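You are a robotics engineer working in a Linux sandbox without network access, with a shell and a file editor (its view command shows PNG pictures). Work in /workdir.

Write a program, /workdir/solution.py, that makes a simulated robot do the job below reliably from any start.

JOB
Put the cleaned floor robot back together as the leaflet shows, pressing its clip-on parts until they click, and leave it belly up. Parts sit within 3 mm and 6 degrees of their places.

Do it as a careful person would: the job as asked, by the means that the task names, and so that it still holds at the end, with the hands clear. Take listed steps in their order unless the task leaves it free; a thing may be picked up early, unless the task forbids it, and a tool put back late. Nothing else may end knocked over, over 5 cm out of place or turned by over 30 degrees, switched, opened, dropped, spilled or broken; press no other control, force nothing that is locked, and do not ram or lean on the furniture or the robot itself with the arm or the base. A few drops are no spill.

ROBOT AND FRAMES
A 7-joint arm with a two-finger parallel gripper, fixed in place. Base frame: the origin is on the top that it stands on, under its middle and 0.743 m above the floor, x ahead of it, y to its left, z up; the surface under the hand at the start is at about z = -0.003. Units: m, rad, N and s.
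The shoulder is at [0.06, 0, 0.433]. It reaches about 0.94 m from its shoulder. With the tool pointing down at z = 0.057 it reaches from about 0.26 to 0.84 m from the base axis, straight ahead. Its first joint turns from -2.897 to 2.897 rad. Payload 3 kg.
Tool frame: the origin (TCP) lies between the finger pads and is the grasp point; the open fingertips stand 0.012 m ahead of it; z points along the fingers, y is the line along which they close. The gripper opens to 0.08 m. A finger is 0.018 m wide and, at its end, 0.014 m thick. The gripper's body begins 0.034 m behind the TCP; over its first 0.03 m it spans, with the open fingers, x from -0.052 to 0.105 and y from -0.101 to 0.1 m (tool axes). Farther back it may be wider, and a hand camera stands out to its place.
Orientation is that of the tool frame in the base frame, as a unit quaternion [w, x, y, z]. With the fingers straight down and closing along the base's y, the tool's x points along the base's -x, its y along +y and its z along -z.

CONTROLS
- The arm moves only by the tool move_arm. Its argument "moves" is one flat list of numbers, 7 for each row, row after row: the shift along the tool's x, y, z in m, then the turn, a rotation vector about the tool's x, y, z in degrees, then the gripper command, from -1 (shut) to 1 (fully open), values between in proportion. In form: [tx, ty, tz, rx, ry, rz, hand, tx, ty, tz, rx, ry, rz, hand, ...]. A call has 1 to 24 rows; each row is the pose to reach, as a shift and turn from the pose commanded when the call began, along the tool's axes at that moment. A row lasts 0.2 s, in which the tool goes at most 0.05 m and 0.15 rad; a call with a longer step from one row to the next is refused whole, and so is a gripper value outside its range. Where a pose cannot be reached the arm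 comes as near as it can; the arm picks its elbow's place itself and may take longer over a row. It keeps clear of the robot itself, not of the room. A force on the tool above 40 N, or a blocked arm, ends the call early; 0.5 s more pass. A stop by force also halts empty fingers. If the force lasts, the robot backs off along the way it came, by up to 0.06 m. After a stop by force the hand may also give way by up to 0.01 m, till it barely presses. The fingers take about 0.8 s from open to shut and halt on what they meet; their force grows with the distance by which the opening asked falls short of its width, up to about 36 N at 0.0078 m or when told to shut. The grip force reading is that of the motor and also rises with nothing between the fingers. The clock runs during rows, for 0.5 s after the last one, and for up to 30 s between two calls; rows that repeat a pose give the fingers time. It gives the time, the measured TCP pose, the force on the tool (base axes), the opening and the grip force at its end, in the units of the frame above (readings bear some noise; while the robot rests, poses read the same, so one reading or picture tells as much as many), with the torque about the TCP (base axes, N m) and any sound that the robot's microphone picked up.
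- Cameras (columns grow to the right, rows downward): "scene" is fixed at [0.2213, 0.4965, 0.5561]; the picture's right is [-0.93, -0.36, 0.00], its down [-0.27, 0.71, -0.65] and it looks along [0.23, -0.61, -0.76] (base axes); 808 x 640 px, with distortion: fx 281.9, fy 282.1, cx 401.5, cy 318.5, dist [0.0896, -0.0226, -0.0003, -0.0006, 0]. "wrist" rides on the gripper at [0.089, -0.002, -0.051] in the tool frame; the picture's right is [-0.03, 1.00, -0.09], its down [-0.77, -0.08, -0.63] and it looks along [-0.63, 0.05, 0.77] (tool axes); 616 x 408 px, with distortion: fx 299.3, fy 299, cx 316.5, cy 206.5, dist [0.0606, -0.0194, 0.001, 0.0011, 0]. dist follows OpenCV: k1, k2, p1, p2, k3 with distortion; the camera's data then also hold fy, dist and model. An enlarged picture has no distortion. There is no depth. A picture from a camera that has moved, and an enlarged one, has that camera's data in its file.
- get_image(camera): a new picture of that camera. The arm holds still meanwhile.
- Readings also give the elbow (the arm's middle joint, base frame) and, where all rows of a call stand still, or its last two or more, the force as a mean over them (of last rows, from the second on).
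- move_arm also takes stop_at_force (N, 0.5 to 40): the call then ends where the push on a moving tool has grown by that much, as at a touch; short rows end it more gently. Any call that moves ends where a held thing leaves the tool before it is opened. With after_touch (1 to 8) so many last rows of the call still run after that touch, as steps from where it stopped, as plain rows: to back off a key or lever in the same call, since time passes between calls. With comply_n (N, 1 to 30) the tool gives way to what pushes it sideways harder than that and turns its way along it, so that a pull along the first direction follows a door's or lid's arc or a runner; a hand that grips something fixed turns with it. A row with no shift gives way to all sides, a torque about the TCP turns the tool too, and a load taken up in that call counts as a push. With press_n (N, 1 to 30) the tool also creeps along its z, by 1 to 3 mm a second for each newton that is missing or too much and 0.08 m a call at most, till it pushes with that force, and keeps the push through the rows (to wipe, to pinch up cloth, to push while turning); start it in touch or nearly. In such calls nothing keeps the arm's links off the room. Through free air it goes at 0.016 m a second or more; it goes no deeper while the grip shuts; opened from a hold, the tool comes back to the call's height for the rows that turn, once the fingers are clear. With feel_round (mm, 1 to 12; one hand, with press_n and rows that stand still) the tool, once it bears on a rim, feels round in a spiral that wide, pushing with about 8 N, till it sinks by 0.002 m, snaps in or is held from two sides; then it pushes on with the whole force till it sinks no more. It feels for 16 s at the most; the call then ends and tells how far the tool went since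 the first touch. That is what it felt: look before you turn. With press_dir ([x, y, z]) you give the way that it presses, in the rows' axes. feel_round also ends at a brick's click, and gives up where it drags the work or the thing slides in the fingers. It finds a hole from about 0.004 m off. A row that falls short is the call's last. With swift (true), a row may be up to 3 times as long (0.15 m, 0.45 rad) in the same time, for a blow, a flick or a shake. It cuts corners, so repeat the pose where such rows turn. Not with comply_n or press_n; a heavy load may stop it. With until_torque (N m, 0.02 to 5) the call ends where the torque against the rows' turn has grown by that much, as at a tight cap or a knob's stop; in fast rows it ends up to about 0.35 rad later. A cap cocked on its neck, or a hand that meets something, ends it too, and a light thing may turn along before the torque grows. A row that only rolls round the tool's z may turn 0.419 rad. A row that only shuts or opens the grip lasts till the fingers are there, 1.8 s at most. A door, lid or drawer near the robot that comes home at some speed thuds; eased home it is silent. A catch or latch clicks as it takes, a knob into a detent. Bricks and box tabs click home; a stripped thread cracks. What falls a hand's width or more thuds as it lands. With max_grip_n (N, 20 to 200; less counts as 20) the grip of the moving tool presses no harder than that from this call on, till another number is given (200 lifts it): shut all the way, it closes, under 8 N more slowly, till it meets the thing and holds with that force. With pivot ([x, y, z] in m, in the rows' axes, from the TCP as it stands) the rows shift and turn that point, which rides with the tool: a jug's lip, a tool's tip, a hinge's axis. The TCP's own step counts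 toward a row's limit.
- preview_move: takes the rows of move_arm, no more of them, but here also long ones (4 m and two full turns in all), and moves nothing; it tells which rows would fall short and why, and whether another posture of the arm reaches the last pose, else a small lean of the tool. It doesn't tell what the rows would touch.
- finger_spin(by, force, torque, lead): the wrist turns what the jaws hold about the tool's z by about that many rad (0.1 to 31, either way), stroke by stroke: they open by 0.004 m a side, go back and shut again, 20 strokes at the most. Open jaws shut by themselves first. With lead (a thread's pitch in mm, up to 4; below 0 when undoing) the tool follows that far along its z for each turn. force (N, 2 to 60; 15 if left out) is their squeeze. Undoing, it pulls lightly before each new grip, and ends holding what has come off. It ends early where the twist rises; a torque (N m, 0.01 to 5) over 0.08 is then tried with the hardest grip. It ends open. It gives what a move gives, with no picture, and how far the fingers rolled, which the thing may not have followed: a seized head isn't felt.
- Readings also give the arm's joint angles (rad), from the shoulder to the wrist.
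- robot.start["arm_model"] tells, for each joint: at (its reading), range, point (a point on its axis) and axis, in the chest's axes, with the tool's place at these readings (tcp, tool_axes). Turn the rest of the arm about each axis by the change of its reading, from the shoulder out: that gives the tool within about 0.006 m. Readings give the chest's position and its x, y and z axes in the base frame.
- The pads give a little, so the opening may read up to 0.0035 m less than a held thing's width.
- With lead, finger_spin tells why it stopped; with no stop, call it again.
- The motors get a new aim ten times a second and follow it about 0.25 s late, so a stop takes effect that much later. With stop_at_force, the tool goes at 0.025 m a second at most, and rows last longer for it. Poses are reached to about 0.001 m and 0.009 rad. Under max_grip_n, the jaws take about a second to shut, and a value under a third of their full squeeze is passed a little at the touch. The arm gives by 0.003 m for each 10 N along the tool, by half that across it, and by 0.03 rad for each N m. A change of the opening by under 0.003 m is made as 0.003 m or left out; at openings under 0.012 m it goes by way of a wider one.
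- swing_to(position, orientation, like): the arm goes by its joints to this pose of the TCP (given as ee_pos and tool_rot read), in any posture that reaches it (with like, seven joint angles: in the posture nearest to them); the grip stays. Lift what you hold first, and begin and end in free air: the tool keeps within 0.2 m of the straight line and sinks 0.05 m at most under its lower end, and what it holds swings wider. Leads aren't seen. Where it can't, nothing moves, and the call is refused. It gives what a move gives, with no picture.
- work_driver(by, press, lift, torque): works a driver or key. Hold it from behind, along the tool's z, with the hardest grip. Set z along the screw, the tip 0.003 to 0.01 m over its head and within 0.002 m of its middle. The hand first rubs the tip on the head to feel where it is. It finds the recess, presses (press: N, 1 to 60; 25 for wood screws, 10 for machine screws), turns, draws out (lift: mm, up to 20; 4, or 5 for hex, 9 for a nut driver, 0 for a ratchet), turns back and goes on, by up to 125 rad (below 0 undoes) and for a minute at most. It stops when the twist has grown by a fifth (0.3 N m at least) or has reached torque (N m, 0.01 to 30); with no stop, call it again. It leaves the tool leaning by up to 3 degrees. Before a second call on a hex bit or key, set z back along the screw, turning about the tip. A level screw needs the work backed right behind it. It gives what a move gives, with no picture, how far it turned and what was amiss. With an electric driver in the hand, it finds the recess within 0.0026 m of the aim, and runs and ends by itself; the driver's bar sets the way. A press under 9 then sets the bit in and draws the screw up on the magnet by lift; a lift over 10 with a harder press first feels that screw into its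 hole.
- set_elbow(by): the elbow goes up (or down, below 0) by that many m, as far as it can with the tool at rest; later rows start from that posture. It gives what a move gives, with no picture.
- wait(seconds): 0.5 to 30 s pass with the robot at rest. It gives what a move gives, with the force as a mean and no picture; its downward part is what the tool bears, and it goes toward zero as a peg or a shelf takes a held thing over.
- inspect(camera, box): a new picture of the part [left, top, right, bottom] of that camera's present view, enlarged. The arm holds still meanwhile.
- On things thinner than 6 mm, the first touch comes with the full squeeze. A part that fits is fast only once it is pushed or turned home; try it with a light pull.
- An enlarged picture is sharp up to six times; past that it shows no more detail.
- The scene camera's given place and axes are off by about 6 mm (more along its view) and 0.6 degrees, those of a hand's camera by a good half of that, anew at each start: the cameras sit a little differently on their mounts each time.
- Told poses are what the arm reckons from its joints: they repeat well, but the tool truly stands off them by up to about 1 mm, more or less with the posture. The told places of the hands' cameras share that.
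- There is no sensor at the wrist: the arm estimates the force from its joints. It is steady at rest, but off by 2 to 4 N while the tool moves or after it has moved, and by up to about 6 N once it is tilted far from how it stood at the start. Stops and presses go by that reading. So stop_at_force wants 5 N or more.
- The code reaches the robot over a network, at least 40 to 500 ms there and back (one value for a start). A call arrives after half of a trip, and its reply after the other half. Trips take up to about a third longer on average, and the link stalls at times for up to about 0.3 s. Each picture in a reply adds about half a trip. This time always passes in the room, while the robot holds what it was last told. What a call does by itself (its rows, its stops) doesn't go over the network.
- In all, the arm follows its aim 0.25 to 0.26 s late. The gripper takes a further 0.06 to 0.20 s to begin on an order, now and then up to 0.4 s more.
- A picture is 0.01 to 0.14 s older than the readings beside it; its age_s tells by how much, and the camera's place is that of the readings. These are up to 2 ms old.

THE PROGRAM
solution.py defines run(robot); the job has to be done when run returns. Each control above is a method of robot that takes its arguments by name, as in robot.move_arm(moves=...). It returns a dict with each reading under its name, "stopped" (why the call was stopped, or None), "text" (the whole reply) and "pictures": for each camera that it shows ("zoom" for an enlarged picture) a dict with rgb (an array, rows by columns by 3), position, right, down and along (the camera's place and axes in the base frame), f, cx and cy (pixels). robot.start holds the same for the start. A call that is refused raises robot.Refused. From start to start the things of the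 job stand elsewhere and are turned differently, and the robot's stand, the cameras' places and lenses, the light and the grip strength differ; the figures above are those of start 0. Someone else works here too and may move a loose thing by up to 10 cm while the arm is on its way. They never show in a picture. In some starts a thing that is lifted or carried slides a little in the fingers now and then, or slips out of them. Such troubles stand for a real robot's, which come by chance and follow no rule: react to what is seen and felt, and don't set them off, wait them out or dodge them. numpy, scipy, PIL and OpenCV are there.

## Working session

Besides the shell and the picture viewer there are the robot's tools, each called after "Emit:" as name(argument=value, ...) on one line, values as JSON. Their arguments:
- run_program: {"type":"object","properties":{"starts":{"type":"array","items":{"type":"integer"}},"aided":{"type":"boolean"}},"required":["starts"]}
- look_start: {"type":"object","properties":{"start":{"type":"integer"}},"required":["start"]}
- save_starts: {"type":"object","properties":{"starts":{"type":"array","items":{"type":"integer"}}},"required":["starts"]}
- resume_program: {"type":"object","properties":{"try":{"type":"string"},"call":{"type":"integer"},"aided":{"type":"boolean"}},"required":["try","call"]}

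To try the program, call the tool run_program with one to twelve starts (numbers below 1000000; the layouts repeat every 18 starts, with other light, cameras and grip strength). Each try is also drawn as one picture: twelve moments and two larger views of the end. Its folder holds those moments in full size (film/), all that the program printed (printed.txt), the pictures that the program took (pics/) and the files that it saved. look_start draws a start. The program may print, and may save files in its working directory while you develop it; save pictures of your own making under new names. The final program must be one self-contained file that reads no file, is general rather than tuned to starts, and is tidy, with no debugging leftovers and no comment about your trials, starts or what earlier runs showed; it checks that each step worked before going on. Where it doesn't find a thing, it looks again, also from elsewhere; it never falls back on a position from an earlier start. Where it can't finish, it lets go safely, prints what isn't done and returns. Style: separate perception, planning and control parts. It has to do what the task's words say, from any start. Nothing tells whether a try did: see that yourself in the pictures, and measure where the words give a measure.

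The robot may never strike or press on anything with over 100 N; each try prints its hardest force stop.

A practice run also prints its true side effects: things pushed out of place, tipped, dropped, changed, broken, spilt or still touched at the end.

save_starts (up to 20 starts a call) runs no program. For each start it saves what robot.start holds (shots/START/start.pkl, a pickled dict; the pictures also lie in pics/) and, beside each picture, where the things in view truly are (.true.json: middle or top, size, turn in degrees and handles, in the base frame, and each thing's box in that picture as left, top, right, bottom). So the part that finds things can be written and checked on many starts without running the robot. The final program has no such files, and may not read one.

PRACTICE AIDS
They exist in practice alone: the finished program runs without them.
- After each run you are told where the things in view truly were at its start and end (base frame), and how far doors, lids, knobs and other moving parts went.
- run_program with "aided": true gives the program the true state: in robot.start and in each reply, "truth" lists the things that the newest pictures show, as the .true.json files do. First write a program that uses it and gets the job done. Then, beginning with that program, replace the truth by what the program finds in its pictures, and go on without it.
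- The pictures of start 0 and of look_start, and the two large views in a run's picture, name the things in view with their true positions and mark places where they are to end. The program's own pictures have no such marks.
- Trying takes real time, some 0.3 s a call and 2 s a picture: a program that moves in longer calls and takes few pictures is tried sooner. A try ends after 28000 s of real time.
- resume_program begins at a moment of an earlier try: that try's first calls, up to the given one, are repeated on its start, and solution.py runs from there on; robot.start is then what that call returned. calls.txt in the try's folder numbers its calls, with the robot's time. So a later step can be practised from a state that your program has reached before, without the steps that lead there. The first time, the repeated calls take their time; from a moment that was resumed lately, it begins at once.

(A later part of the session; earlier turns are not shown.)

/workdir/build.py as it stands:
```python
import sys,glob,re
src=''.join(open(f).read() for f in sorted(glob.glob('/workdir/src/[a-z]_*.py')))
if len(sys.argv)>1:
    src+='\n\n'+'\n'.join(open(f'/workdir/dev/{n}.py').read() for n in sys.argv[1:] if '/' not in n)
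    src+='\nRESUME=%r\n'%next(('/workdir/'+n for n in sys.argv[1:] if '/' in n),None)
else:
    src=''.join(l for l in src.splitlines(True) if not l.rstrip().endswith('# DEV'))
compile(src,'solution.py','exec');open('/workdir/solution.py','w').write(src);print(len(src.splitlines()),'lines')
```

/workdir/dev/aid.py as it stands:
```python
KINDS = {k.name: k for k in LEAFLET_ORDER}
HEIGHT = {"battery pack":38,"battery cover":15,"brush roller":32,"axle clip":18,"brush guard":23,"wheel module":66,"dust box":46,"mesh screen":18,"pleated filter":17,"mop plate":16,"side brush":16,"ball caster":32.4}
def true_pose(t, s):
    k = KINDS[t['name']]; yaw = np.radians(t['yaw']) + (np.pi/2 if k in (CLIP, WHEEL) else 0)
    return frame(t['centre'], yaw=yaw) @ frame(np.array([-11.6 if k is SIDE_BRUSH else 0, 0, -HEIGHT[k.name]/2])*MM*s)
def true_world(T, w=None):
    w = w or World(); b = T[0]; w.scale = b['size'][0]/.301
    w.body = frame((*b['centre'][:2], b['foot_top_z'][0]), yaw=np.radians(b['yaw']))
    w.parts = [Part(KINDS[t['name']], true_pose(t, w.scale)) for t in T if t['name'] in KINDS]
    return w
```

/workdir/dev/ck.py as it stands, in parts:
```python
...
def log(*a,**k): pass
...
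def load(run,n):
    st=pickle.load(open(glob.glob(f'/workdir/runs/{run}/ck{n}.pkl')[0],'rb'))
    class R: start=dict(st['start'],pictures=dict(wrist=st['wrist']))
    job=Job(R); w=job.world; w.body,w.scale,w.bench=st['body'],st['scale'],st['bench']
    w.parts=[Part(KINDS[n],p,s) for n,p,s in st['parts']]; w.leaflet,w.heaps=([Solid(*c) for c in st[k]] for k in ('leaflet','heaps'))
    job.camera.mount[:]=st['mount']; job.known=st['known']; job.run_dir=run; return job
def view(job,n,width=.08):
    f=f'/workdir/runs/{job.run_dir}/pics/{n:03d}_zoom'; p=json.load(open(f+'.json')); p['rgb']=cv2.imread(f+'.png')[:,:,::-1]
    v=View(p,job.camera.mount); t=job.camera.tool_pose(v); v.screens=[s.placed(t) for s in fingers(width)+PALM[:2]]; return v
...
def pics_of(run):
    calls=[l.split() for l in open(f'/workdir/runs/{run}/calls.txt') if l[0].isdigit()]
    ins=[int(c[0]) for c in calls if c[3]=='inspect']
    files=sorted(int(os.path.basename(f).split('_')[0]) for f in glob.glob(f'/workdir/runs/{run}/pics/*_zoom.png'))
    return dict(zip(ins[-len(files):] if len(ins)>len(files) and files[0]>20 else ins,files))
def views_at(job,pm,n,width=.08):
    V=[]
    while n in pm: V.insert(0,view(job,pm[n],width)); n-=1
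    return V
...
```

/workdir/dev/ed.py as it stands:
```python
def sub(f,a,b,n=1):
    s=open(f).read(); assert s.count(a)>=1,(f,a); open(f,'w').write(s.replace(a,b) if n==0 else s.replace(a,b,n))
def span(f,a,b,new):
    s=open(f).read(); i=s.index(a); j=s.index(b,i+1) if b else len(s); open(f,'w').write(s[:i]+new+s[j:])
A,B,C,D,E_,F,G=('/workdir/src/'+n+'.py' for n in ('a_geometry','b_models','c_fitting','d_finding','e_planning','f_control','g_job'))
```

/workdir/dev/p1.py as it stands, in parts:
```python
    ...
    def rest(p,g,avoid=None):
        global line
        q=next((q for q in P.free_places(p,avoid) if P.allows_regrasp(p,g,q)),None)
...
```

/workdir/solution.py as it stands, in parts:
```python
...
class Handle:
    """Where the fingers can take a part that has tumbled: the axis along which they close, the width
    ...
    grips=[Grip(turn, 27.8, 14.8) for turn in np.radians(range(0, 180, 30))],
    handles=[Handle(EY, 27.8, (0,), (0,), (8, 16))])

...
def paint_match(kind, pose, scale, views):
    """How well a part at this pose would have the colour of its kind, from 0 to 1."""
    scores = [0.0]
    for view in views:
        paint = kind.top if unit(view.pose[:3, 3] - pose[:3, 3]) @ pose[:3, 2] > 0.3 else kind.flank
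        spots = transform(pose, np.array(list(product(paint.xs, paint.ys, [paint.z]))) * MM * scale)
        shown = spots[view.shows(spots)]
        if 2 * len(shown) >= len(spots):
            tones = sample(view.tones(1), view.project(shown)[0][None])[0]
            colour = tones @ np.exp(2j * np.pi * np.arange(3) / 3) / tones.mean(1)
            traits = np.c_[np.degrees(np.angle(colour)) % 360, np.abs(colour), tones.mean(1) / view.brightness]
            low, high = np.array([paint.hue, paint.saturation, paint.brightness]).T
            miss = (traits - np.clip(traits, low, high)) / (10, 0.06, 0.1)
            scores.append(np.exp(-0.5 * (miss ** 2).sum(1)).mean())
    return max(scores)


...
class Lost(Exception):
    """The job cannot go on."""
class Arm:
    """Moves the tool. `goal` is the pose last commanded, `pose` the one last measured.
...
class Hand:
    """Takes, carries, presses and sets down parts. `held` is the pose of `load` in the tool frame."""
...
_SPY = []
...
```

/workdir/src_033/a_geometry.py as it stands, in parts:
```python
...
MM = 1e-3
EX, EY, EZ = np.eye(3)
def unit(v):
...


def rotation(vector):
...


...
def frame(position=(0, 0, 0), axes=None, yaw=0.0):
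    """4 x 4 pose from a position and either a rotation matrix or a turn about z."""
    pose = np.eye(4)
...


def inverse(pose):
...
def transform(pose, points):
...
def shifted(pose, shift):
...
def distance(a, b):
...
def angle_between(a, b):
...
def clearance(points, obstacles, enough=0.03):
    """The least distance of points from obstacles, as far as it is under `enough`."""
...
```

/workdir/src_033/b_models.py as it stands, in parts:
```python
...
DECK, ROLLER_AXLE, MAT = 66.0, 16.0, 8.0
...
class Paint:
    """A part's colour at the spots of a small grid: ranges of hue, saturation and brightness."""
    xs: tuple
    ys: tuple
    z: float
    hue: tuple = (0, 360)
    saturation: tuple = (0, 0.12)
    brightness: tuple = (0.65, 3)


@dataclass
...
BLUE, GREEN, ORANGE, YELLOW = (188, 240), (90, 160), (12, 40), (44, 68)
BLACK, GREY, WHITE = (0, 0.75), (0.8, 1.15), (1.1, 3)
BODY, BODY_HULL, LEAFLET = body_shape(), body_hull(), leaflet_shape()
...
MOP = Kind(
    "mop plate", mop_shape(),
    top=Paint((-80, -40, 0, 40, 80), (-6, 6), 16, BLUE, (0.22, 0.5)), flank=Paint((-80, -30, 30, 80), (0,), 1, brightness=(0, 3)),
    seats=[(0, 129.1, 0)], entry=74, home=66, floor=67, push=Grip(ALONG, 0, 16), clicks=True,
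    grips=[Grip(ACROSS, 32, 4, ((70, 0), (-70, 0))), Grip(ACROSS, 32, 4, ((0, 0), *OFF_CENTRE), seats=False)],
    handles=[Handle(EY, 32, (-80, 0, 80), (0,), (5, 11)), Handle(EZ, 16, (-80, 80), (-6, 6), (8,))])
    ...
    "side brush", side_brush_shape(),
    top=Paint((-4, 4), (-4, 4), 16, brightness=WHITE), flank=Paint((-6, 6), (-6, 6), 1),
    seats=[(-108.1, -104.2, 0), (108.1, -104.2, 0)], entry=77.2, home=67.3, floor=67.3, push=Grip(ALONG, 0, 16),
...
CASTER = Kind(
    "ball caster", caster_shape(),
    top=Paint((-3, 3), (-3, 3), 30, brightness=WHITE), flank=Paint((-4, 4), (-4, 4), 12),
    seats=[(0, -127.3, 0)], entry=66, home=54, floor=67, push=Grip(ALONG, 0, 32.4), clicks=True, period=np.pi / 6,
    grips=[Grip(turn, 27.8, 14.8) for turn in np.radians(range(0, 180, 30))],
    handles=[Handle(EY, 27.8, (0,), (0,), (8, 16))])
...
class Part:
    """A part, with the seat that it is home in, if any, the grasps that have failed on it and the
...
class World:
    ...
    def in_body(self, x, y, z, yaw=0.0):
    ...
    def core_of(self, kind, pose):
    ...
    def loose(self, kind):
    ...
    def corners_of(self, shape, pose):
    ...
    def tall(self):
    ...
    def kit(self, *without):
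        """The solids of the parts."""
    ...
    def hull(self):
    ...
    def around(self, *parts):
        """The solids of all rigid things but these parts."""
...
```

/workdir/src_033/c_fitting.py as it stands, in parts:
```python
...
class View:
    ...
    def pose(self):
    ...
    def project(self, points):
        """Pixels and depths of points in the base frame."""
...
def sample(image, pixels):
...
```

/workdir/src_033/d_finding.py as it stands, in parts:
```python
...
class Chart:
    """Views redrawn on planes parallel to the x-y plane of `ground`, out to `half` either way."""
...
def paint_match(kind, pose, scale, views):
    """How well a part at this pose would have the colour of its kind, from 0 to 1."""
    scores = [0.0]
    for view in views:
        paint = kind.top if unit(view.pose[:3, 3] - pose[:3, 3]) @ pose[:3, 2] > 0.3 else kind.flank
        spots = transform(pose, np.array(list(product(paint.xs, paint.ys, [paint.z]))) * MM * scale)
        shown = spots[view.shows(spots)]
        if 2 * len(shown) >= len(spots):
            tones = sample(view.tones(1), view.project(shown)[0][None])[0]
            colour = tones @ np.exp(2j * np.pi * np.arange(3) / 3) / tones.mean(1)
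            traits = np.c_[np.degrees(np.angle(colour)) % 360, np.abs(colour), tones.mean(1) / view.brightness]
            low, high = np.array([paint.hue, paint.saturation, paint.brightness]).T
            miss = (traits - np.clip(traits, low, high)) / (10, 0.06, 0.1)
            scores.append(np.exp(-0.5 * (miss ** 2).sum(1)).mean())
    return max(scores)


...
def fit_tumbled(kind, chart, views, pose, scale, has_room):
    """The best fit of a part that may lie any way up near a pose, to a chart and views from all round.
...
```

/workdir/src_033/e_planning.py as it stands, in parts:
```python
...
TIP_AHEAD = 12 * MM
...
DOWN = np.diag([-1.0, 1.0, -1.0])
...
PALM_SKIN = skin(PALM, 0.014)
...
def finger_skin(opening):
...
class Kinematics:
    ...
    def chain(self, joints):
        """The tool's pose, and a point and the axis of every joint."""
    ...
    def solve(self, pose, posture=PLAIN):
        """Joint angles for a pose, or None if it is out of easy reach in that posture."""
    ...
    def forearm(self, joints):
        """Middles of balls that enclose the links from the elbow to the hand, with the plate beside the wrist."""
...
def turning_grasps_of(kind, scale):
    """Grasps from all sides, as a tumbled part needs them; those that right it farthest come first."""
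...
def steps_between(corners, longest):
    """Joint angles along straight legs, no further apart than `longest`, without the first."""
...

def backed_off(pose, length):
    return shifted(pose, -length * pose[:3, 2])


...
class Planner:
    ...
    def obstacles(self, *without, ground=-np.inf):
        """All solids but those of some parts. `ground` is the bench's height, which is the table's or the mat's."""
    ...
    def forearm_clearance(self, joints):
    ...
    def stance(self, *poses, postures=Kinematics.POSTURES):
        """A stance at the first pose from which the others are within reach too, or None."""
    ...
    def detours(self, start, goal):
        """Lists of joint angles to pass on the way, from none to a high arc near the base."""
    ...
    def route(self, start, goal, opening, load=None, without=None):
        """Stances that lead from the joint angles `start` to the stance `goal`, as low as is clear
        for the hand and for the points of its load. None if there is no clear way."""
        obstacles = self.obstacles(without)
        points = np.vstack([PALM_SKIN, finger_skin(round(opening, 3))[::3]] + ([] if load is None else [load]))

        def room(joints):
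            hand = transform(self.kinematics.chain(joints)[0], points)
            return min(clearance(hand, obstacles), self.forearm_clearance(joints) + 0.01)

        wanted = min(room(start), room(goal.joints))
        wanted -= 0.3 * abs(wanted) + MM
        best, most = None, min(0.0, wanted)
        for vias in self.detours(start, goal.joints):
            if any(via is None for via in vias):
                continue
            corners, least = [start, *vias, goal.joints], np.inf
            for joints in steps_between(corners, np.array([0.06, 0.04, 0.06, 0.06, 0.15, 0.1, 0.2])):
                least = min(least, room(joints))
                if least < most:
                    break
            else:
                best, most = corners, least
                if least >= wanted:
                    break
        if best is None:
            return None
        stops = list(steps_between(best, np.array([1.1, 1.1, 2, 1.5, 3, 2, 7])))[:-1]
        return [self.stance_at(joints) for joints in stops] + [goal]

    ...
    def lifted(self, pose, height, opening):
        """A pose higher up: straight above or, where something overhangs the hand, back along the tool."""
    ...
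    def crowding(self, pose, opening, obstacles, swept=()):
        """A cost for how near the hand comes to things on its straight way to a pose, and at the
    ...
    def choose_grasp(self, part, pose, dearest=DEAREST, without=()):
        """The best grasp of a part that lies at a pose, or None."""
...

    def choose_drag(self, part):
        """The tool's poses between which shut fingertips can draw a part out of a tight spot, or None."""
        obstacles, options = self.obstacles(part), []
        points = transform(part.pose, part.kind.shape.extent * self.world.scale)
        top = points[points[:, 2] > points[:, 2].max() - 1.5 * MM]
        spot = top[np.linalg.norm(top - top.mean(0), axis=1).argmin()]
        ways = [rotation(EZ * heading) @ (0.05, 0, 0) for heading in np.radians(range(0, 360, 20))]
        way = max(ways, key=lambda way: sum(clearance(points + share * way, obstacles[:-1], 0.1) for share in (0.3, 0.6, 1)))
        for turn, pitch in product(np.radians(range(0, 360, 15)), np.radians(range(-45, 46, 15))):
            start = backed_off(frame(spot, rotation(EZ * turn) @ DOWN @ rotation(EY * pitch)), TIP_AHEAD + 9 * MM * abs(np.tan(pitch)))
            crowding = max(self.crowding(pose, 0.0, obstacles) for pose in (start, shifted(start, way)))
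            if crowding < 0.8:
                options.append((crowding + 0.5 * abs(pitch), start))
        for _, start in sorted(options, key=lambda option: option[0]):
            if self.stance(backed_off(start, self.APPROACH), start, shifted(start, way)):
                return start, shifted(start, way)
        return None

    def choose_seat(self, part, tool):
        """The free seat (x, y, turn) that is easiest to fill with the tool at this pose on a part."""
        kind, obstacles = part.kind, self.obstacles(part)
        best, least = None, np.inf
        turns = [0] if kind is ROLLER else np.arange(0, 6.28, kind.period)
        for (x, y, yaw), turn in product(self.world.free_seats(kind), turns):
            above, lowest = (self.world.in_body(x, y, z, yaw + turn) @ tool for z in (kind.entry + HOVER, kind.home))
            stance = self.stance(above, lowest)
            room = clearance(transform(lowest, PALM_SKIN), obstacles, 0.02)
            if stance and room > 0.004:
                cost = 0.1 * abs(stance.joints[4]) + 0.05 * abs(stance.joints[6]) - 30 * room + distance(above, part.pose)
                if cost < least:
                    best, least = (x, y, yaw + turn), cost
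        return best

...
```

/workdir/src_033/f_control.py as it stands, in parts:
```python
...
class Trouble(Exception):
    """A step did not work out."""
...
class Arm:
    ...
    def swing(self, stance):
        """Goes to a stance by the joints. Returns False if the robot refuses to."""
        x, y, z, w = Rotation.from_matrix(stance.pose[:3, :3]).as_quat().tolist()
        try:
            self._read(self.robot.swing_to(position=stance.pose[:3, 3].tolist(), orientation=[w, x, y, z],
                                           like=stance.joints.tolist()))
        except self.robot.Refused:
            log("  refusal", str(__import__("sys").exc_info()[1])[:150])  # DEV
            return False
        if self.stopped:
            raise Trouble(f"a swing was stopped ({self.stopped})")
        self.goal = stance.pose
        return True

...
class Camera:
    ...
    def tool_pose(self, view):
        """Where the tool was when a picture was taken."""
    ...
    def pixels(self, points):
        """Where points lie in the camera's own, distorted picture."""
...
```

```bash
cd /workdir; cat > /tmp/q.py <<'EOF'
exec(open('/workdir/dev/ck.py').read())
job=load('033_start90',661); w,P=job.world,job.planner; p=w.loose(MOP)[0]
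print('mop',(inverse(w.body)@p.pose)[:3,3],'leaf',[(inverse(w.body)@s.pose)[:3,3] for s in w.leaflet], 'heaps',[(inverse(w.body)@s.pose)[:2,3] for s in w.heaps if distance(s.pose,p.pose)<.25])
pts=transform(p.pose,MOP.shape.extent*w.scale)
print('clear body',clearance(pts,w.hull(),.1),'leaf',clearance(pts,w.leaflet,.1),'heaps',clearance(pts,w.heaps,.1))
top=pts[pts[:,2]>pts[:,2].max()-1.5*MM]; spot=top[np.linalg.norm(top-top.mean(0),axis=1).argmin()]; print('spot',transform(inverse(w.body),spot))
ob=P.obstacles(p); R=[]
for turn,pitch in product(range(0,360,15),range(-45,46,15)):
    s=backed_off(frame(spot,rotation(EZ*np.radians(turn))@DOWN@rotation(EY*np.radians(pitch))),TIP_AHEAD+9*MM*abs(np.tan(np.radians(pitch))))
    R.append((round(P.crowding(s,0.,ob),2),turn,pitch,[round(P.crowding(s,0.,o),2) for o in (w.hull()+w.kit(p),w.leaflet,w.heaps)]))
for r in sorted(R)[:6]: print(r)
ck=max(int(f.split('ck')[-1][:-4]) for f in glob.glob('/workdir/runs/033_start102/ck*.pkl') if int(f.split('ck')[-1][:-4])<990 and int(f.split('ck')[-1][:-4])<=930); print(ck)
EOF
python3 /tmp/q.py; ls runs/033_start102/film; grep -E '^(97[0-9]) ' runs/033_start102/calls.txt
```

```text
mop [0.006 0.2   0.007] leaf [array([-0.109,  0.286,  0.111]), array([-0.113,  0.353,  0.054]), array([-0.113,  0.365,  0.175])] heaps []
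clear body 0.03335243748903056 leaf 0.019172976810743887 heaps 0.1
spot [0.007 0.193 0.022]
(np.float64(1.38), 345, 15, [0.0, np.float64(1.38), 0.0])
(np.float64(1.6), 0, 15, [0.0, np.float64(1.6), 0.0])
(np.float64(2.04), 195, 15, [np.float64(2.04), np.float64(2.02), 0.0])
(np.float64(2.09), 135, 15, [np.float64(2.09), np.float64(0.87), 0.0])
(np.float64(2.55), 150, 15, [np.float64(2.12), np.float64(2.55), 0.0])
(np.float64(2.56), 165, 15, [np.float64(1.03), np.float64(2.56), 0.0])
915
00_0s.png
01_105s.png
02_163s.png
03_273s.png
04_379s.png
05_641s.png
06_927s.png
07_1392s.png
08_1658s.png
09_2109s.png
10_2479s.png
11_2942s.png
970 2681.0 s move_arm
971 2682.5 s move_arm
972 2682.7 s inspect
973 2686.5 s swing_to
974 2693.9 s swing_to
975 2695.8 s swing_to
976 2697.0 s move_arm
977 2698.3 s move_arm
978 2700.5 s move_arm
979 2706.0 s swing_to
```

```bash
cd /workdir; cat > /tmp/q.py <<'EOF'
exec(open('/workdir/dev/ck.py').read())
run='033_start102'; pm=pics_of(run); job=load(run,915); w,P=job.world,job.planner; w.tumbled={CASTER}
V=[view(job,pm[n]) for n in range(952,962) if n in pm]; t=job.camera.tool_pose(view(job,pm[966])); t=backed_off(t,-.045)
print('tool',t[:3,3],t[:3,2])
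ch=Chart(V[:1],frame((*t[:2,3],w.body[2,3])),(.13,.13),1.5*MM,w.around())
f=fit_tumbled(CASTER,ch,V,frame(t[:3,3]),w.scale,lambda *a:True); p=Part(CASTER,f.pose); w.parts.append(p)
g=P.choose_grasp(p,p.pose); print(g.cost,(p.pose@g.entry)[:3,2:].T)
tool=frame((.45,.275,.0061),yaw=np.radians(49.9))@g.rest@g.pose
up=P.lifted(tool,.03,.026); st=P.stance(up,tool); j0=P.kinematics.solve(job.camera.tool_pose(view(job,pm[972])))
print('set',tool[:3,3],'z',tool[:3,2],'x',tool[:3,0],'in body',(inverse(w.body)@tool)[:3,2:].T); print(j0)
r=P.route(j0,st,.026,None,p)
for s in r: print(s.joints,s.pose[:3,3],round(P.forearm_clearance(s.joints),3))
for j in steps_between([j0]+[s.joints for s in r],np.array([.1,.1,.1,.1,.3,.2,.4])):
    T=P.kinematics.chain(j)[0]; print(T[:3,3],T[:3,2],round(P.forearm_clearance(j),3),round(clearance(transform(T,PALM_SKIN),P.obstacles(p),.2),3),P.kinematics.forearm(j)[:,2].min().round(3))
EOF
timeout 500 python3 /tmp/q.py 2>&1 | tail -40
```

```text
tool [0.302 0.262 0.018] [-0.402  0.34  -0.85 ]
4.8324615368381085 [[-0.407  0.262 -0.875]
 [ 0.299  0.265  0.02 ]]
set [0.459 0.285 0.028] z [ 0.282  0.335 -0.899] x [-0.579 -0.688 -0.438] in body [[-0.439  0.039 -0.898]
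 [-0.183 -0.144  0.022]]
[-0.172  0.767  0.673  2.625  0.279  0.137  0.872]
Traceback (most recent call last):
  File "/tmp/q.py", line 11, in <module>
    r=P.route(j0,st,.026,None,p)
  File "<string>", line 1443, in route
AttributeError: 'NoneType' object has no attribute 'joints'
```

```bash
cd /workdir; python3 - <<'EOF'
s=open('/tmp/q.py').read()
s=s.replace("g=P.choose_grasp(p,p.pose);","print(p.pose[:3,:3]); g=min(turning_grasps_of(CASTER,w.scale),key=lambda g:distance(p.pose@g.entry,t)+.05*angle_between(p.pose@g.entry,t));").replace("j0=P.kinematics.solve(job.camera.tool_pose(view(job,pm[972])))","T0=job.camera.tool_pose(view(job,pm[972])); print([P.kinematics.solve(T0,q) for q in (0,2.6,-2.6)]); j0=P.stance(backed_off(t,.045),t).joints")
open('/tmp/q.py','w').write(s)
EOF
timeout 500 python3 /tmp/q.py 2>&1 | tail -50
```

```text
tool [0.302 0.262 0.018] [-0.402  0.34  -0.85 ]
[[-0.473  0.637  0.608]
 [ 0.322  0.768 -0.554]
 [-0.82  -0.066 -0.568]]
4.891917306316257 [[-0.407  0.262 -0.875]
 [ 0.303  0.262  0.016]]
[array([-0.172,  0.767,  0.673,  2.625,  0.279,  0.137,  0.872]), None, array([ 0.081,  0.971,  0.361,  2.052, -2.763, -0.471, -2.427])]
set [0.462 0.29  0.03 ] z [ 0.282  0.335 -0.899] x [-0.579 -0.688 -0.438] in body [[-0.439  0.039 -0.898]
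 [-0.189 -0.144  0.024]]
[-0.203  0.747  0.651  2.601  0.285  0.199  0.826]
Traceback (most recent call last):
  File "/tmp/q.py", line 11, in <module>
    r=P.route(j0,st,.026,None,p)
  File "<string>", line 1443, in route
AttributeError: 'NoneType' object has no attribute 'joints'
```

```bash
cd /workdir; python3 - <<'EOF'
exec(open('dev/ed.py').read())
sub(B, '''    """A part's colour at the spots of a small grid: ranges of hue, saturation and brightness."""
''', '''    """A part's colour at the spots of a small grid: ranges of hue, saturation and brightness, and of
    the contrast between a spot and its close surroundings."""
''')
sub(B, """    brightness: tuple = (0.65, 3)
""", """    brightness: tuple = (0.65, 3)
    contrast: tuple = (0, 9)
""")
sub(B, "BLACK, GREY, WHITE = (0, 0.75), (0.8, 1.15), (1.1, 3)", "BLACK, GREY, WHITE, PLAIN = (0, 0.75), (0.8, 1.15), (1.1, 3), (0, 0.03)")
sub(B, "    top=Paint((-4, 4), (-4, 4), 16, brightness=WHITE), flank=Paint((-6, 6), (-6, 6), 1),", "    top=Paint((-4, 4), (-4, 4), 16, brightness=WHITE, contrast=PLAIN), flank=Paint((-6, 6), (-6, 6), 1, contrast=PLAIN),")
sub(B, "    top=Paint((-3, 3), (-3, 3), 30, brightness=WHITE), flank=Paint((-4, 4), (-4, 4), 12),", "    top=Paint((-3, 3), (-3, 3), 30, brightness=WHITE, contrast=PLAIN), flank=Paint((-4, 4), (-4, 4), 12, contrast=PLAIN),")
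span(D, "            tones = sample(view.tones(1), view.project(shown)[0][None])[0]", "            scores.append(np.exp(-0.5", """            pixels, depth = view.project(shown)
            tones, surroundings = (sample(view.tones(blur), pixels[None])[0] for blur in (1, 1.6 * MM * view.f / depth[0]))
            colour, grey = tones @ np.exp(2j * np.pi * np.arange(3) / 3), tones.mean(1)
            traits = np.c_[np.degrees(np.angle(colour)) % 360, np.abs(colour) / grey, grey / view.brightness,
                           np.abs(grey / surroundings.mean(1) - 1)]
            low, high = np.array([paint.hue, paint.saturation, paint.brightness, paint.contrast]).T
            miss = (traits - np.clip(traits, low, high)) / (10, 0.06, 0.1, 0.025)
""")
span(E_, "    def choose_drag(self, part):", "    def choose_seat", '''    def way_out(self, part):
        """A short shift along the ground that takes a part away from what hems it in."""
        corners, obstacles = self.world.corners_of(part.kind.shape, part.pose), self.obstacles(part)[:-1]
        ends = corners[cv2.convexHull(corners[:, :2].astype(np.float32), returnPoints=False)]

        def room(way):
            at_ends = np.mean([clearance(end + way, obstacles, 0.1) for end in ends])
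            return at_ends + sum(clearance(corners + share * way, obstacles, 0.1) for share in (0.4, 1))

        return max((rotation(EZ * heading) @ (0.05, 0, 0) for heading in np.radians(range(0, 360, 15))), key=room)

    def choose_drag(self, part):
        """The tool's poses between which shut fingertips can draw a part out of a tight spot, or None.
        They bear on the middle of its top if they can, else nearer to its leading end."""
        obstacles, way, options = self.obstacles(part), self.way_out(part), []
        points = transform(part.pose, part.kind.shape.extent * self.world.scale)
        top = points[points[:, 2] > points[:, 2].max() - 2.5 * MM]
        for lead, turn, pitch in product((0, 1.7), np.radians(range(0, 360, 12)), np.radians(range(-48, 49, 8))):
            spot = top[np.linalg.norm(top - top.mean(0) - lead * way, axis=1).argmin()]
            start = backed_off(frame(spot, rotation(EZ * turn) @ DOWN @ rotation(EY * pitch)), TIP_AHEAD + 9 * MM * abs(np.tan(pitch)))
            crowding = max(self.crowding(pose, 0.0, obstacles) for pose in (start, shifted(start, way)))
            if crowding < 1.2:
                options.append((crowding + 0.5 * abs(pitch) + 0.3 * lead, start))
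        for _, start in sorted(options, key=lambda option: option[0]):
            if self.stance(backed_off(start, self.APPROACH), start, shifted(start, way)):
                return start, shifted(start, way)
        return None

''')
EOF
cat > /tmp/q.py <<'EOF'
exec(open('/workdir/dev/ck.py').read())
import time
job=load('033_start90',661); w,P=job.world,job.planner; p=w.loose(MOP)[0]
for i in range(6):
    t=time.time(); g=P.choose_grasp(p,p.pose); t1=time.time()-t
    if g and g.crowding<1.3: print('grasp',g.cost,g.crowding); break
    d=P.choose_drag(p); print(i,g and g.crowding,(inverse(w.body)@p.pose)[:3,3],d and (inverse(w.body)@d[0])[:3,2:].T.ravel(),round(t1),round(time.time()-t-t1))
    if not d: break
    p.pose=shifted(p.pose,(d[1]-d[0])[:3,3])
run='033_start104'; L=open(f'/workdir/runs/{run}/log.txt').read().splitlines(); k=next(i for i,l in enumerate(L) if 'DROPPING ball' in l)
ck=int(next(l for l in L[k:] if 'checkpoint' in l).split()[0]); n=int(next(l for l in L[k:] if 'doubtful' in l).split()[0]); pm=pics_of(run)
job=load(run,ck); w=job.world; w.tumbled={CASTER}; print(ck,n)
for m in range(ck+1,n+1):
    if m in pm and m+1 not in pm:
        V=views_at(job,pm,m); v=V[0]; tgt=job.camera.tool_pose(v)@job.camera.in_tool@np.array([0,0,.4,1])
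        D=job.scout.spot([CASTER],Chart(V,frame((*tgt[:2],w.in_body(0,0,DECK+6)[2,3])),(.3,.3),screens=w.tall()+w.hull()))
        print(m,[(round(float(s),2),(transform(inverse(w.body),w.core_of(CASTER,q.pose))*1e3).round().tolist()) for s,q in sorted(D,key=lambda d:-d[0])[:6]])
for l in [l for l in L[k:] if 'examined' in l][1:4]:
    m=int(l.split()[0]); V=[view(job,pm[i]) for i in range(m-9,m+1) if i in pm]
    cks=sorted(int(f.split('ck')[-1][:-4]) for f in glob.glob(f'/workdir/runs/{run}/ck*.pkl')); q=load(run,next(c for c in cks if c>m)).world.loose(CASTER)[0]
    print(m,[round(paint_match(CASTER,q.pose,w.scale,[v]),2) for v in V])
print([t for t in job.known if t['name']=='ball caster'][0]['centre'], transform(inverse(w.body),np.array([0.369, 0.049, 0.08])))
EOF
timeout 560 python3 /tmp/q.py 2>&1 | tail -50
```

```text
0 None [0.006 0.2   0.007] [ 0.002 -0.141 -0.99   0.005  0.196  0.036] 2 9
grasp 4.445908632501851 0.08772913816135158
1049 1069
1054 [(0.98, [-0.0, -121.0, 61.0]), (0.97, [1.0, -127.0, 58.0]), (0.95, [1.0, -127.0, 58.0]), (0.94, [40.0, -91.0, 81.0]), (0.83, [-0.0, -121.0, 67.0]), (0.82, [38.0, -91.0, 84.0])]
1059 [(0.99, [0.0, -121.0, 59.0]), (0.95, [-4.0, -117.0, 61.0]), (0.83, [38.0, -92.0, 82.0]), (0.83, [38.0, -92.0, 82.0]), (0.81, [-3.0, -129.0, 61.0]), (0.8, [-4.0, -129.0, 62.0])]
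1064 [(0.85, [38.0, -92.0, 82.0]), (0.85, [37.0, -92.0, 82.0]), (0.8, [39.0, -92.0, 81.0]), (0.73, [37.0, -93.0, 85.0]), (0.72, [-122.0, -53.0, 112.0]), (0.72, [37.0, -93.0, 86.0])]
1069 [(0.98, [-0.0, -122.0, 59.0]), (0.98, [0.0, -117.0, 64.0]), (0.95, [1.0, -116.0, 60.0]), (0.87, [34.0, -102.0, 119.0]), (0.84, [34.0, -102.0, 118.0]), (0.84, [0.0, -121.0, 67.0])]
1091 [np.float64(0.01), np.float64(0.0), np.float64(0.0), 0.0, np.float64(0.32)]
1101 [np.float64(0.12), np.float64(0.0), np.float64(0.0), np.float64(0.01), np.float64(0.37)]
1117 [np.float64(0.0), np.float64(0.0), np.float64(0.5), np.float64(0.0), np.float64(0.04)]
[0.369, 0.049, 0.08] [ 0.041 -0.091  0.076]
```

```bash
cd /workdir; python3 - <<'EOF'
exec(open('dev/ed.py').read())
sub(D, "    scores = [0.0]\n    for view in views:\n        paint", "    scores = []\n    for view in views:\n        paint")
sub(D, "    return max(scores)\n", "    return np.percentile(scores or [0.0], 75)\n")
sub(B, "handles=[Handle(EY, 27.8, (0,), (0,), (8, 16))])", "handles=[Handle(rotation(EZ * turn) @ EY, 27.8, (0,), (0,), (8, 16)) for turn in np.radians(range(0, 180, 30))])")
EOF
cat > dev/lowshot.py <<'EOF'

_swing = Arm.swing; _LOW = [False]
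def _swinging(arm, stance):
    ok = _swing(arm, stance)
    if _LOW[0]:
        P = _SPY[0].job.planner
        log('swing', ok, 'planned', stance.joints, 'got', arm.joints, P.forearm_clearance(arm.joints), stance.pose)
        cv2.imwrite('low%d.png' % _N[0], arm.robot.get_image(camera='scene')['pictures']['scene']['rgb'][:, :, ::-1])
    return ok
Arm.swing = _swinging
_set = Hand.set_down
def _setting(hand, pose):
    _LOW[0] = True; log('from', hand.arm.joints); _set(hand, pose); raise Lost('enough')
Hand.set_down = _setting
EOF
python3 build.py aid devlog lowshot runs/033_start102/ck915.pkl; python3 - <<'EOF'
s=open('/workdir/solution.py').read()
s=s.replace("handles=[Handle(rotation(EZ * turn) @ EY, 27.8, (0,), (0,), (8, 16)) for turn in np.radians(range(0, 180, 30))])","handles=[Handle(EY, 27.8, (0,), (0,), (8, 16))])")
open('/workdir/solution.py','w').write(s)
EOF
```

```text
2430 lines
```

Emit:
resume_program(try="033_start102", call=915, aided=true)

```text
start 102: the program ran to its end; ended at 2716 s after 68 calls; force stops 1, the hardest at 40 N; side effects: none; picture: runs/034_start102/film.png
truly, at the start (base frame, m): floor robot body middle [0.47, 0.052, 0.044], turned -125.0 degrees; battery pack middle [0.182, -0.138, 0.025], turned 70.0 degrees; brush roller middle [0.681, 0.297, 0.022], turned -126.0 degrees; dust box middle [0.643, 0.47, 0.029], turned -91.0 degrees; mesh screen middle [0.382, -0.192, 0.015], turned 37.0 degrees; pleated filter middle [0.295, -0.302, 0.015], turned -127.0 degrees; battery cover middle [0.172, -0.262, 0.014], turned -45.0 degrees; brush guard middle [0.814, 0.213, 0.017], turned -163.0 degrees; axle clip middle [0.583, 0.323, 0.015], turned 14.0 degrees; wheel module middle [0.559,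 0.219, 0.039], turned 61.0 degrees; side brush middle [0.482, 0.333, 0.014], turned 43.0 degrees; axle clip middle [0.563, 0.385, 0.015], turned 169.0 degrees; wheel module middle [0.32, -0.091, 0.039], turned 29.0 degrees; ball caster middle [0.494, 0.397, 0.022], turned 10.0 degrees; mop plate middle [0.392, -0.294, 0.014], turned 48.0 degrees; leaflet middle [0.734, -0.087, 0.131], turned -126.0 degrees
truly, at the end (base frame, m): floor robot body middle [0.471, 0.052, 0.044], turned -125.0 degrees; brush roller middle [0.48, 0.045, 0.061], turned -125.0 degrees; dust box middle [0.538, 0.006, 0.058], turned -125.0 degrees; pleated filter middle [0.537, 0.006, 0.083], turned 55.0 degrees; battery cover middle [0.415, 0.092, 0.076], turned 55.0 degrees; brush guard middle [0.481, 0.045, 0.08], turned -125.0 degrees; axle clip middle [0.534, 0.12, 0.075], turned 55.0 degrees; wheel module middle [0.552, 0.147, 0.061], turned 55.0 degrees; side brush middle [0.32, 0.015, 0.081], turned -125.0 degrees; axle clip middle [0.428, -0.03, 0.075], turned 55.0 degrees; wheel module middle [0.409, -0.056, 0.061], turned 55.0 degrees; side brush middle [0.46, 0.197, 0.081], turned -5.0 degrees; ball caster middle [0.45, 0.275, 0.022], turned 59.0 degrees; mop plate middle [0.575, -0.021, 0.079], turned 55.0 degrees; service mat middle [0.458, 0.046, 0.005], turned -126.0 degrees
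Stopped: enough.
Not fitted: ball caster
```

```bash
cd /workdir; ./lg 034_start102 . 230 | tail -22; ls runs/034_start102/*.png
```

```text
930 2565: doubtful ball caster 0.98 {-153.0 -51.6 85.9|5 t174} 
941 2597: examined ball caster 0.448 0.491 1 {-152.9 -52.3 86.8|-0 t179}  #1
941 2597: doubtful ball caster 0.808 {2.3 16.9 3.9|-11 t72} 
951 2627: examined ball caster 0.926 0.926 1 {0.3 16.7 16.2|14 t91}  #2
961 2662: examined ball caster 0.927 0.927 1 {0.3 16.6 16.4|-14 t91}  #3
963 2683: rest <450.0 275.0 6.1|0 0 85.7> 
963 2683: grasp ball caster 3.9 0.0161 False 0.027 0.043 
965 2687: confirm 0.934 0.962 1 {0.3 16.6 16.4|13 t91}  #4
969 2694: gripped 0.0262 0.027 [0.7 -2.3 0.5] 
971 2696: in hand 0.971 0.858 <0.4 -0.1 0.3|0 0.8 -0.5> {-0.3 16.1 15.7|-13 t91}  #5
971 2696: from [0.576 0.557 0.206 2.56 0.04 0.361 -2.59] 
972 2700: swing True planned [0.607 0.449 0.194 2.6 0.113 0.428 -2.64] got [0.576 0.45 0.216 2.6 0.084 0.428 -2.62] 0.035 <284.2 264.8 86.5|170.6 15.4 -28.9> 
973 2700:   > taken 
974 2704: swing True planned [1.2 0.796 -0.428 2 -0.165 0.973 -0.557] got [1.17 0.787 -0.405 2 -0.192 0.974 -0.538] 0.035 <449.5 274.3 86.6|98.5 -107.1 37.3> 
975 2704:   > taken 
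976 2705: swing True planned [1.17 0.874 -0.403 1.96 -0.153 0.936 -0.546] got [1.15 0.866 -0.38 1.96 -0.182 0.935 -0.527] 0.035 <449.8 274.3 54.7|98.5 -107.0 37.4> 
977 2705:   > taken 
979 2709:   > stopped in row 6: touch 
979 2709: set down <-0.5 0 0.4|0.2 0 0> [-0.9 -1.9 0.1] 
980 2711:   ~ moved ball caster [1 10 -4] 4 t0 
981 2712: GAVE UP enough 
983 2716: real time 2103 cpu 83.02 
runs/034_start102/film.png
runs/034_start102/low972.png
runs/034_start102/low974.png
runs/034_start102/low976.png
```

```bash
cd /workdir; grep -n "^def clearance" -A14 src/a_geometry.py; cat > /tmp/q.py <<'EOF'
exec(open('/workdir/dev/ck.py').read())
run='033_start102'; pm=pics_of(run); job=load(run,915); w,P=job.world,job.planner; w.tumbled={CASTER}; CASTER.handles=CASTER.handles[:1]
t=backed_off(job.camera.tool_pose(view(job,pm[966])),-.045); T0=job.camera.tool_pose(view(job,pm[972]))
for sg,sy in product((1,-1),(1,-1)):
    y=sy*unit(t[:3,1]*(1,1,0)); z=sg*np.cross(y,EZ); R=np.c_[np.cross(y,z),y,z]
    g=min(turning_grasps_of(CASTER,w.scale),key=lambda g:.1*g.cost+angle_between(frame(axes=R)@g.entry,t))
    if g.cost>4: continue
    p=Part(CASTER,t@inverse(g.entry)); tool=frame((.45,.275,.0061),yaw=np.radians(49.9))@g.rest@g.pose
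    st=P.stance(P.lifted(tool,.03,.026),tool); j0=P.stance(T0,t).joints
    print('cost',g.cost,'set',tool[:3,3],'z',tool[:3,2],j0)
    if not st: continue
    r=P.route(j0,st,.026,None,p)
    for s in r: print('  ',s.joints,s.pose[:3,3])
    for j in steps_between([j0]+[s.joints for s in r],np.array([.1,.1,.1,.1,.3,.2,.4])):
        T=P.kinematics.chain(j)[0]; print(T[:3,3],T[:3,2],round(P.forearm_clearance(j),3),round(clearance(transform(T,PALM_SKIN),P.obstacles(p),.2),3),round(clearance(transform(T,finger_skin(.026)),P.obstacles(p),.2),3))
EOF
timeout 500 python3 /tmp/q.py 2>&1 | tail -60
```

```text
183:def clearance(points, obstacles, enough=0.03):
184-    """The least distance of points from obstacles, as far as it is under `enough`."""
185-    middle = points.mean(0)
186-    radius = np.linalg.norm(points - middle, axis=1).max()
187-    for solid in obstacles:
188-        if solid.distance_from(middle) < radius + enough:
189-            enough = min(enough, solid.gap(points).min())
190-    return enough
191-
192-
cost 3.8817637368471325 set [0.454 0.28  0.036] z [ 0.322  0.382 -0.866] [-0.172  0.767  0.673  2.625  0.279  0.137  0.872]
cost 3.8817637368471307 set [0.446 0.27  0.036] z [-0.322 -0.382 -0.866] [-0.172  0.767  0.673  2.625  0.279  0.137  0.872]
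   [ 0.825  0.532  0.     2.718  0.    -0.108  1.57 ] [0.304 0.264 0.066]
   [ 0.611  0.619  0.     2.39   0.     0.133 -3.4  ] [0.446 0.27  0.066]
   [ 0.763  0.739 -0.114  2.017 -0.037  0.903 -3.323] [0.446 0.27  0.066]
[0.295 0.255 0.047] [-0.382  0.272 -0.883] 0.035 0.034 0.033
[0.291 0.25  0.042] [-0.359  0.212 -0.909] 0.035 0.035 0.026
[0.29  0.245 0.038] [-0.328  0.158 -0.931] 0.035 0.037 0.023
[0.29  0.242 0.037] [-0.291  0.111 -0.95 ] 0.035 0.04 0.021
[0.291 0.24  0.037] [-0.248  0.071 -0.966] 0.035 0.041 0.022
[0.294 0.241 0.04 ] [-0.202  0.04  -0.979] 0.035 0.044 0.025
[0.297 0.244 0.044] [-0.152  0.017 -0.988] 0.035 0.046 0.03
[0.3   0.249 0.05 ] [-0.101  0.002 -0.995] 0.035 0.051 0.037
[0.302 0.256 0.057] [-0.05  -0.003 -0.999] 0.035 0.059 0.046
[0.304 0.264 0.066] [ 0.  0. -1.] 0.035 0.06 0.056
[0.315 0.267 0.065] [ 0.  0. -1.] 0.035 0.063 0.055
[0.325 0.269 0.065] [ 0.  0. -1.] 0.035 0.034 0.055
[0.336 0.27  0.064] [ 0.  0. -1.] 0.035 0.027 0.054
[0.346 0.272 0.064] [ 0.  0. -1.] 0.035 0.014 0.048
[0.357 0.273 0.064] [ 0.  0. -1.] 0.035 0.01 0.042
[0.368 0.274 0.063] [ 0.  0. -1.] 0.035 0.027 0.042
[0.379 0.274 0.063] [ 0.  0. -1.] 0.035 0.026 0.047
[0.39  0.274 0.064] [ 0.  0. -1.] 0.035 0.02 0.047
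[0.401 0.274 0.064] [ 0.  0. -1.] 0.035 0.021 0.031
[0.412 0.274 0.064] [-0.  0. -1.] 0.035 0.021 0.018
[0.423 0.273 0.065] [-0.  0. -1.] 0.035 0.011 0.014
[0.435 0.272 0.065] [-0.  0. -1.] 0.035 0.012 0.011
[0.446 0.27  0.066] [-0.  0. -1.] 0.035 0.023 0.013
[0.447 0.272 0.058] [-0.093 -0.092 -0.991] 0.035 0.021 0.015
[0.447 0.272 0.055] [-0.178 -0.188 -0.966] 0.035 0.02 0.014
[0.447 0.272 0.058] [-0.254 -0.285 -0.924] 0.035 0.025 0.012
[0.446 0.27  0.066] [-0.322 -0.382 -0.866] 0.035 0.034 0.01
```

```bash
cd /workdir; python3 - <<'EOF'
exec(open('dev/ed.py').read())
sub(E_, "def backed_off(pose, length):", '''def with_play(corners):
    """Joint angles all along straight legs and, where the hand rolls far, with the roll ahead or behind."""
    fine = np.array([0.06, 0.04, 0.06, 0.06, 0.15, 0.1, 0.2])
    yield from steps_between(corners, fine)
    for start, end in zip(corners, corners[1:]):
        for rolled in (0.35, 0.65) if abs(end[6] - start[6]) > 1 else ():
            yield from steps_between([start, start + (end - start) * np.r_[[0.5] * 6, rolled], end], fine)


def backed_off(pose, length):''')
sub(E_, "            for joints in steps_between(corners, np.array([0.06, 0.04, 0.06, 0.06, 0.15, 0.1, 0.2])):", "            for joints in with_play(corners):")
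sub(E_, "np.array([1.1, 1.1, 2, 1.5, 3, 2, 7])", "np.array([1.1, 1.1, 2, 1.5, 3, 2, 3.2])")
EOF
sed -i 's/^    for j in steps_between.*/    for j in []:/' /tmp/q.py; time python3 /tmp/q.py; timeout 500 python3 dev/r1.py 029_start55 029_start57 2>&1 | tail -8 | cut -c1-200; head -c 900 dev/r1.py
```

```text
cost 3.8817637368471325 set [0.454 0.28  0.036] z [ 0.322  0.382 -0.866] [-0.172  0.767  0.673  2.625  0.279  0.137  0.872]
cost 3.8817637368471307 set [0.446 0.27  0.036] z [-0.322 -0.382 -0.866] [-0.172  0.767  0.673  2.625  0.279  0.137  0.872]
   [ 0.825  0.532  0.     2.718  0.    -0.108  1.57 ] [0.304 0.264 0.066]
   [ 0.718  0.575  0.     2.554  0.     0.012 -0.915] [0.374 0.274 0.063]
   [ 0.611  0.619  0.     2.39   0.     0.133 -3.4  ] [0.446 0.27  0.066]
   [ 0.763  0.739 -0.114  2.017 -0.037  0.903 -3.323] [0.446 0.27  0.066]
029_start55 555 mop plate [ 4.1 -0.2  1.1  1.1  0. ] [ 1.1 -0.8  0.7  0.2  4.9] true tilt 6 9.6s
029_start55 572 mop plate [ 0.7  0.6 -0.2  0.   0.1] [ 0.6  0.2  0.7 -0.   0.2] true tilt 6 9.0s
029_start57 260 wheel module [-3.5 -1.1 -4.6 -0.4  2.6] [-0.3 -1.1  0.  -0.   0.6] true tilt 0 10.6s
029_start57 465 mop plate [-1.4  0.3  2.8 -0.8 10.9] [-0.6 -0.8  1.  -0.4  0.1] true tilt 15 8.9s
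38 [-0.224 -0.037 -0.108  0.097  0.845 -0.224 -0.079 -0.016  0.287  0.658] [1.018 0.601 1.042 1.909 2.496 0.503 0.597 0.515 2.619 1.977]
exec(open('/workdir/dev/ck.py').read())
import time
R=[]
for run in sys.argv[1:]:
  for job,part,A,B,n in picks(run):
    w=job.world; sc=job.scout; sc.face=lambda *a:True; k=part.kind; t=time.time()
    job.camera.picture_of=lambda *a:A
    if not sc.examine(part): print(run,n,k.name,'LOST'); continue
    e1=err(job,k,part.pose); job.camera.picture_of=lambda *a:B
    try: sc.confirm(part,A)
    except Trouble: print('moved',end=' ')
    e2=err(job,k,part.pose); tt=min((t for t in job.known if t['name']==k.name),key=lambda t:np.linalg.norm(part.pose[:3,3]-t['centre']))['tilt']
    R.append(np.r_[e1,e2])
    if max(np.linalg.norm(e1[:3]-(0,0,1))/4,np.linalg.norm(e2[:3]-(0,0,1))/2.5)>1 or (abs(e2[4]-tt)>2.5 and k is not ROLLER): print(run,n,k.name,e1,e2,'true tilt',tt,'%.1fs'%(time.time()-t))
R=np.array(R); print(len(R),R.mean(0),R.std(0))
real	0m3.102s
user	0m2.194s
sys	0m0.116s
```

```bash
cd /workdir; python3 - <<'EOF'
exec(open('dev/ed.py').read())
span(E_, "def with_play(corners):", "def backed_off(pose, length):", "")
span(E_, "        wanted = min(room(start), room(goal.joints))", "        if best is None:", '''        def spare(joints):
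            """How much more room there is than is wanted. Near a tight end of the way, less is wanted."""
            free, wanted = room(joints), min(0.018, *(snug + 0.02 * np.abs(joints - ends).max(1)))
            return free - wanted if free >= min(0, *snug) else -np.inf

        ends = np.array([start, goal.joints])
        snug = np.array([free - 0.3 * abs(free) - MM for free in map(room, ends)])
        best, most = None, -1.0
        for vias in self.detours(*ends):
            if any(via is None for via in vias):
                continue
            corners, least = [start, *vias, goal.joints], np.inf
            for joints in steps_between(corners, np.array([0.06, 0.04, 0.06, 0.06, 0.15, 0.1, 0.2])):
                least = min(least, spare(joints))
                if least < most:
                    break
            else:
                best, most = corners, least + MM
                if least >= 0:
                    break
''')
sub(F, """            raise Trouble(f"a swing was stopped ({self.stopped})")
""", """            raise Trouble(f"a swing was stopped ({self.stopped})")
        if np.abs(self.joints - stance.joints).max() > 0.15: log("  posture", stance.joints, self.joints)  # DEV
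""")
EOF
time python3 /tmp/q.py; cat dev/p2.py | head -30
```

```text
cost 3.8817637368471325 set [0.454 0.28  0.036] z [ 0.322  0.382 -0.866] [-0.172  0.767  0.673  2.625  0.279  0.137  0.872]
cost 3.8817637368471307 set [0.446 0.27  0.036] z [-0.322 -0.382 -0.866] [-0.172  0.767  0.673  2.625  0.279  0.137  0.872]
   [ 0.825  0.414  0.     2.763  0.    -0.036  1.57 ] [0.304 0.264 0.095]
   [ 0.718  0.471  0.     2.595  0.     0.076 -0.915] [0.374 0.274 0.094]
   [ 0.611  0.527  0.     2.426  0.     0.188 -3.4  ] [0.446 0.27  0.096]
   [ 0.773  0.665 -0.124  2.047 -0.038  0.947 -3.327] [0.446 0.27  0.096]
   [ 0.763  0.739 -0.114  2.017 -0.037  0.903 -3.323] [0.446 0.27  0.066]
exec(open('dev/sv.py').read())
for s,k in ((19,ROLLER),(32,BATTERY)):
    V,w,arm,P=setup(s); w.parts=[p for p in w.parts if LEAFLET_ORDER.index(p.kind)>=LEAFLET_ORDER.index(k)]
    p=w.loose(k)[0]; d=p.pose[:3,3]-P.kinematics.shoulder
    print(s,k.name,'r %.3f'%np.hypot(*d[:2]),'rel yaw %.0f'%np.degrees(wrap(yaw_of(p.pose)-np.arctan2(d[1],d[0]),np.pi)),'scale %.2f'%w.scale)
    G={'stand':w.STAND,'leaf':w.leaflet,'heap':w.heaps,'body':w.hull(),'table':P.obstacles()[-1:],**{q.kind.name[-5:]+str(i):w.solids_of(q.kind.shape,q.pose) for i,q in enumerate(w.parts) if q is not p}}
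    R=[]
    for g in grasps_of(k,w.scale):
        t=p.pose@g.entry; st=P.stance(backed_off(t,P.APPROACH),t)
        if not st: continue
        o=round(min(g.opening+.005,.08),3); way=[backed_off(t,l) for l in np.linspace(0,.045,4)]
        c=[min((round(clearance(np.vstack([transform(x,pts) for x in way]),v)*1e3),n) for n,v in G.items()) for pts in (PALM_SKIN,finger_skin(o))]
        R.append((round(g.cost+P.crowding(t,o,P.obstacles(p)),1),f'w{g.width*1e3:.0f} t{180-np.degrees(tilt_of(g.entry)):.0f} x{g.pose[0,3]*1e3:.0f} q5 {st.joints[4]:.1f} {c}'))
    for r in sorted(R)[:8]: print('   ',*r)
real	0m5.945s
user	0m4.555s
sys	0m0.125s
```

```bash
cd /workdir; python3 build.py aid devlog; rm -rf src_035; cp -r src src_035
```

```text
2421 lines
```

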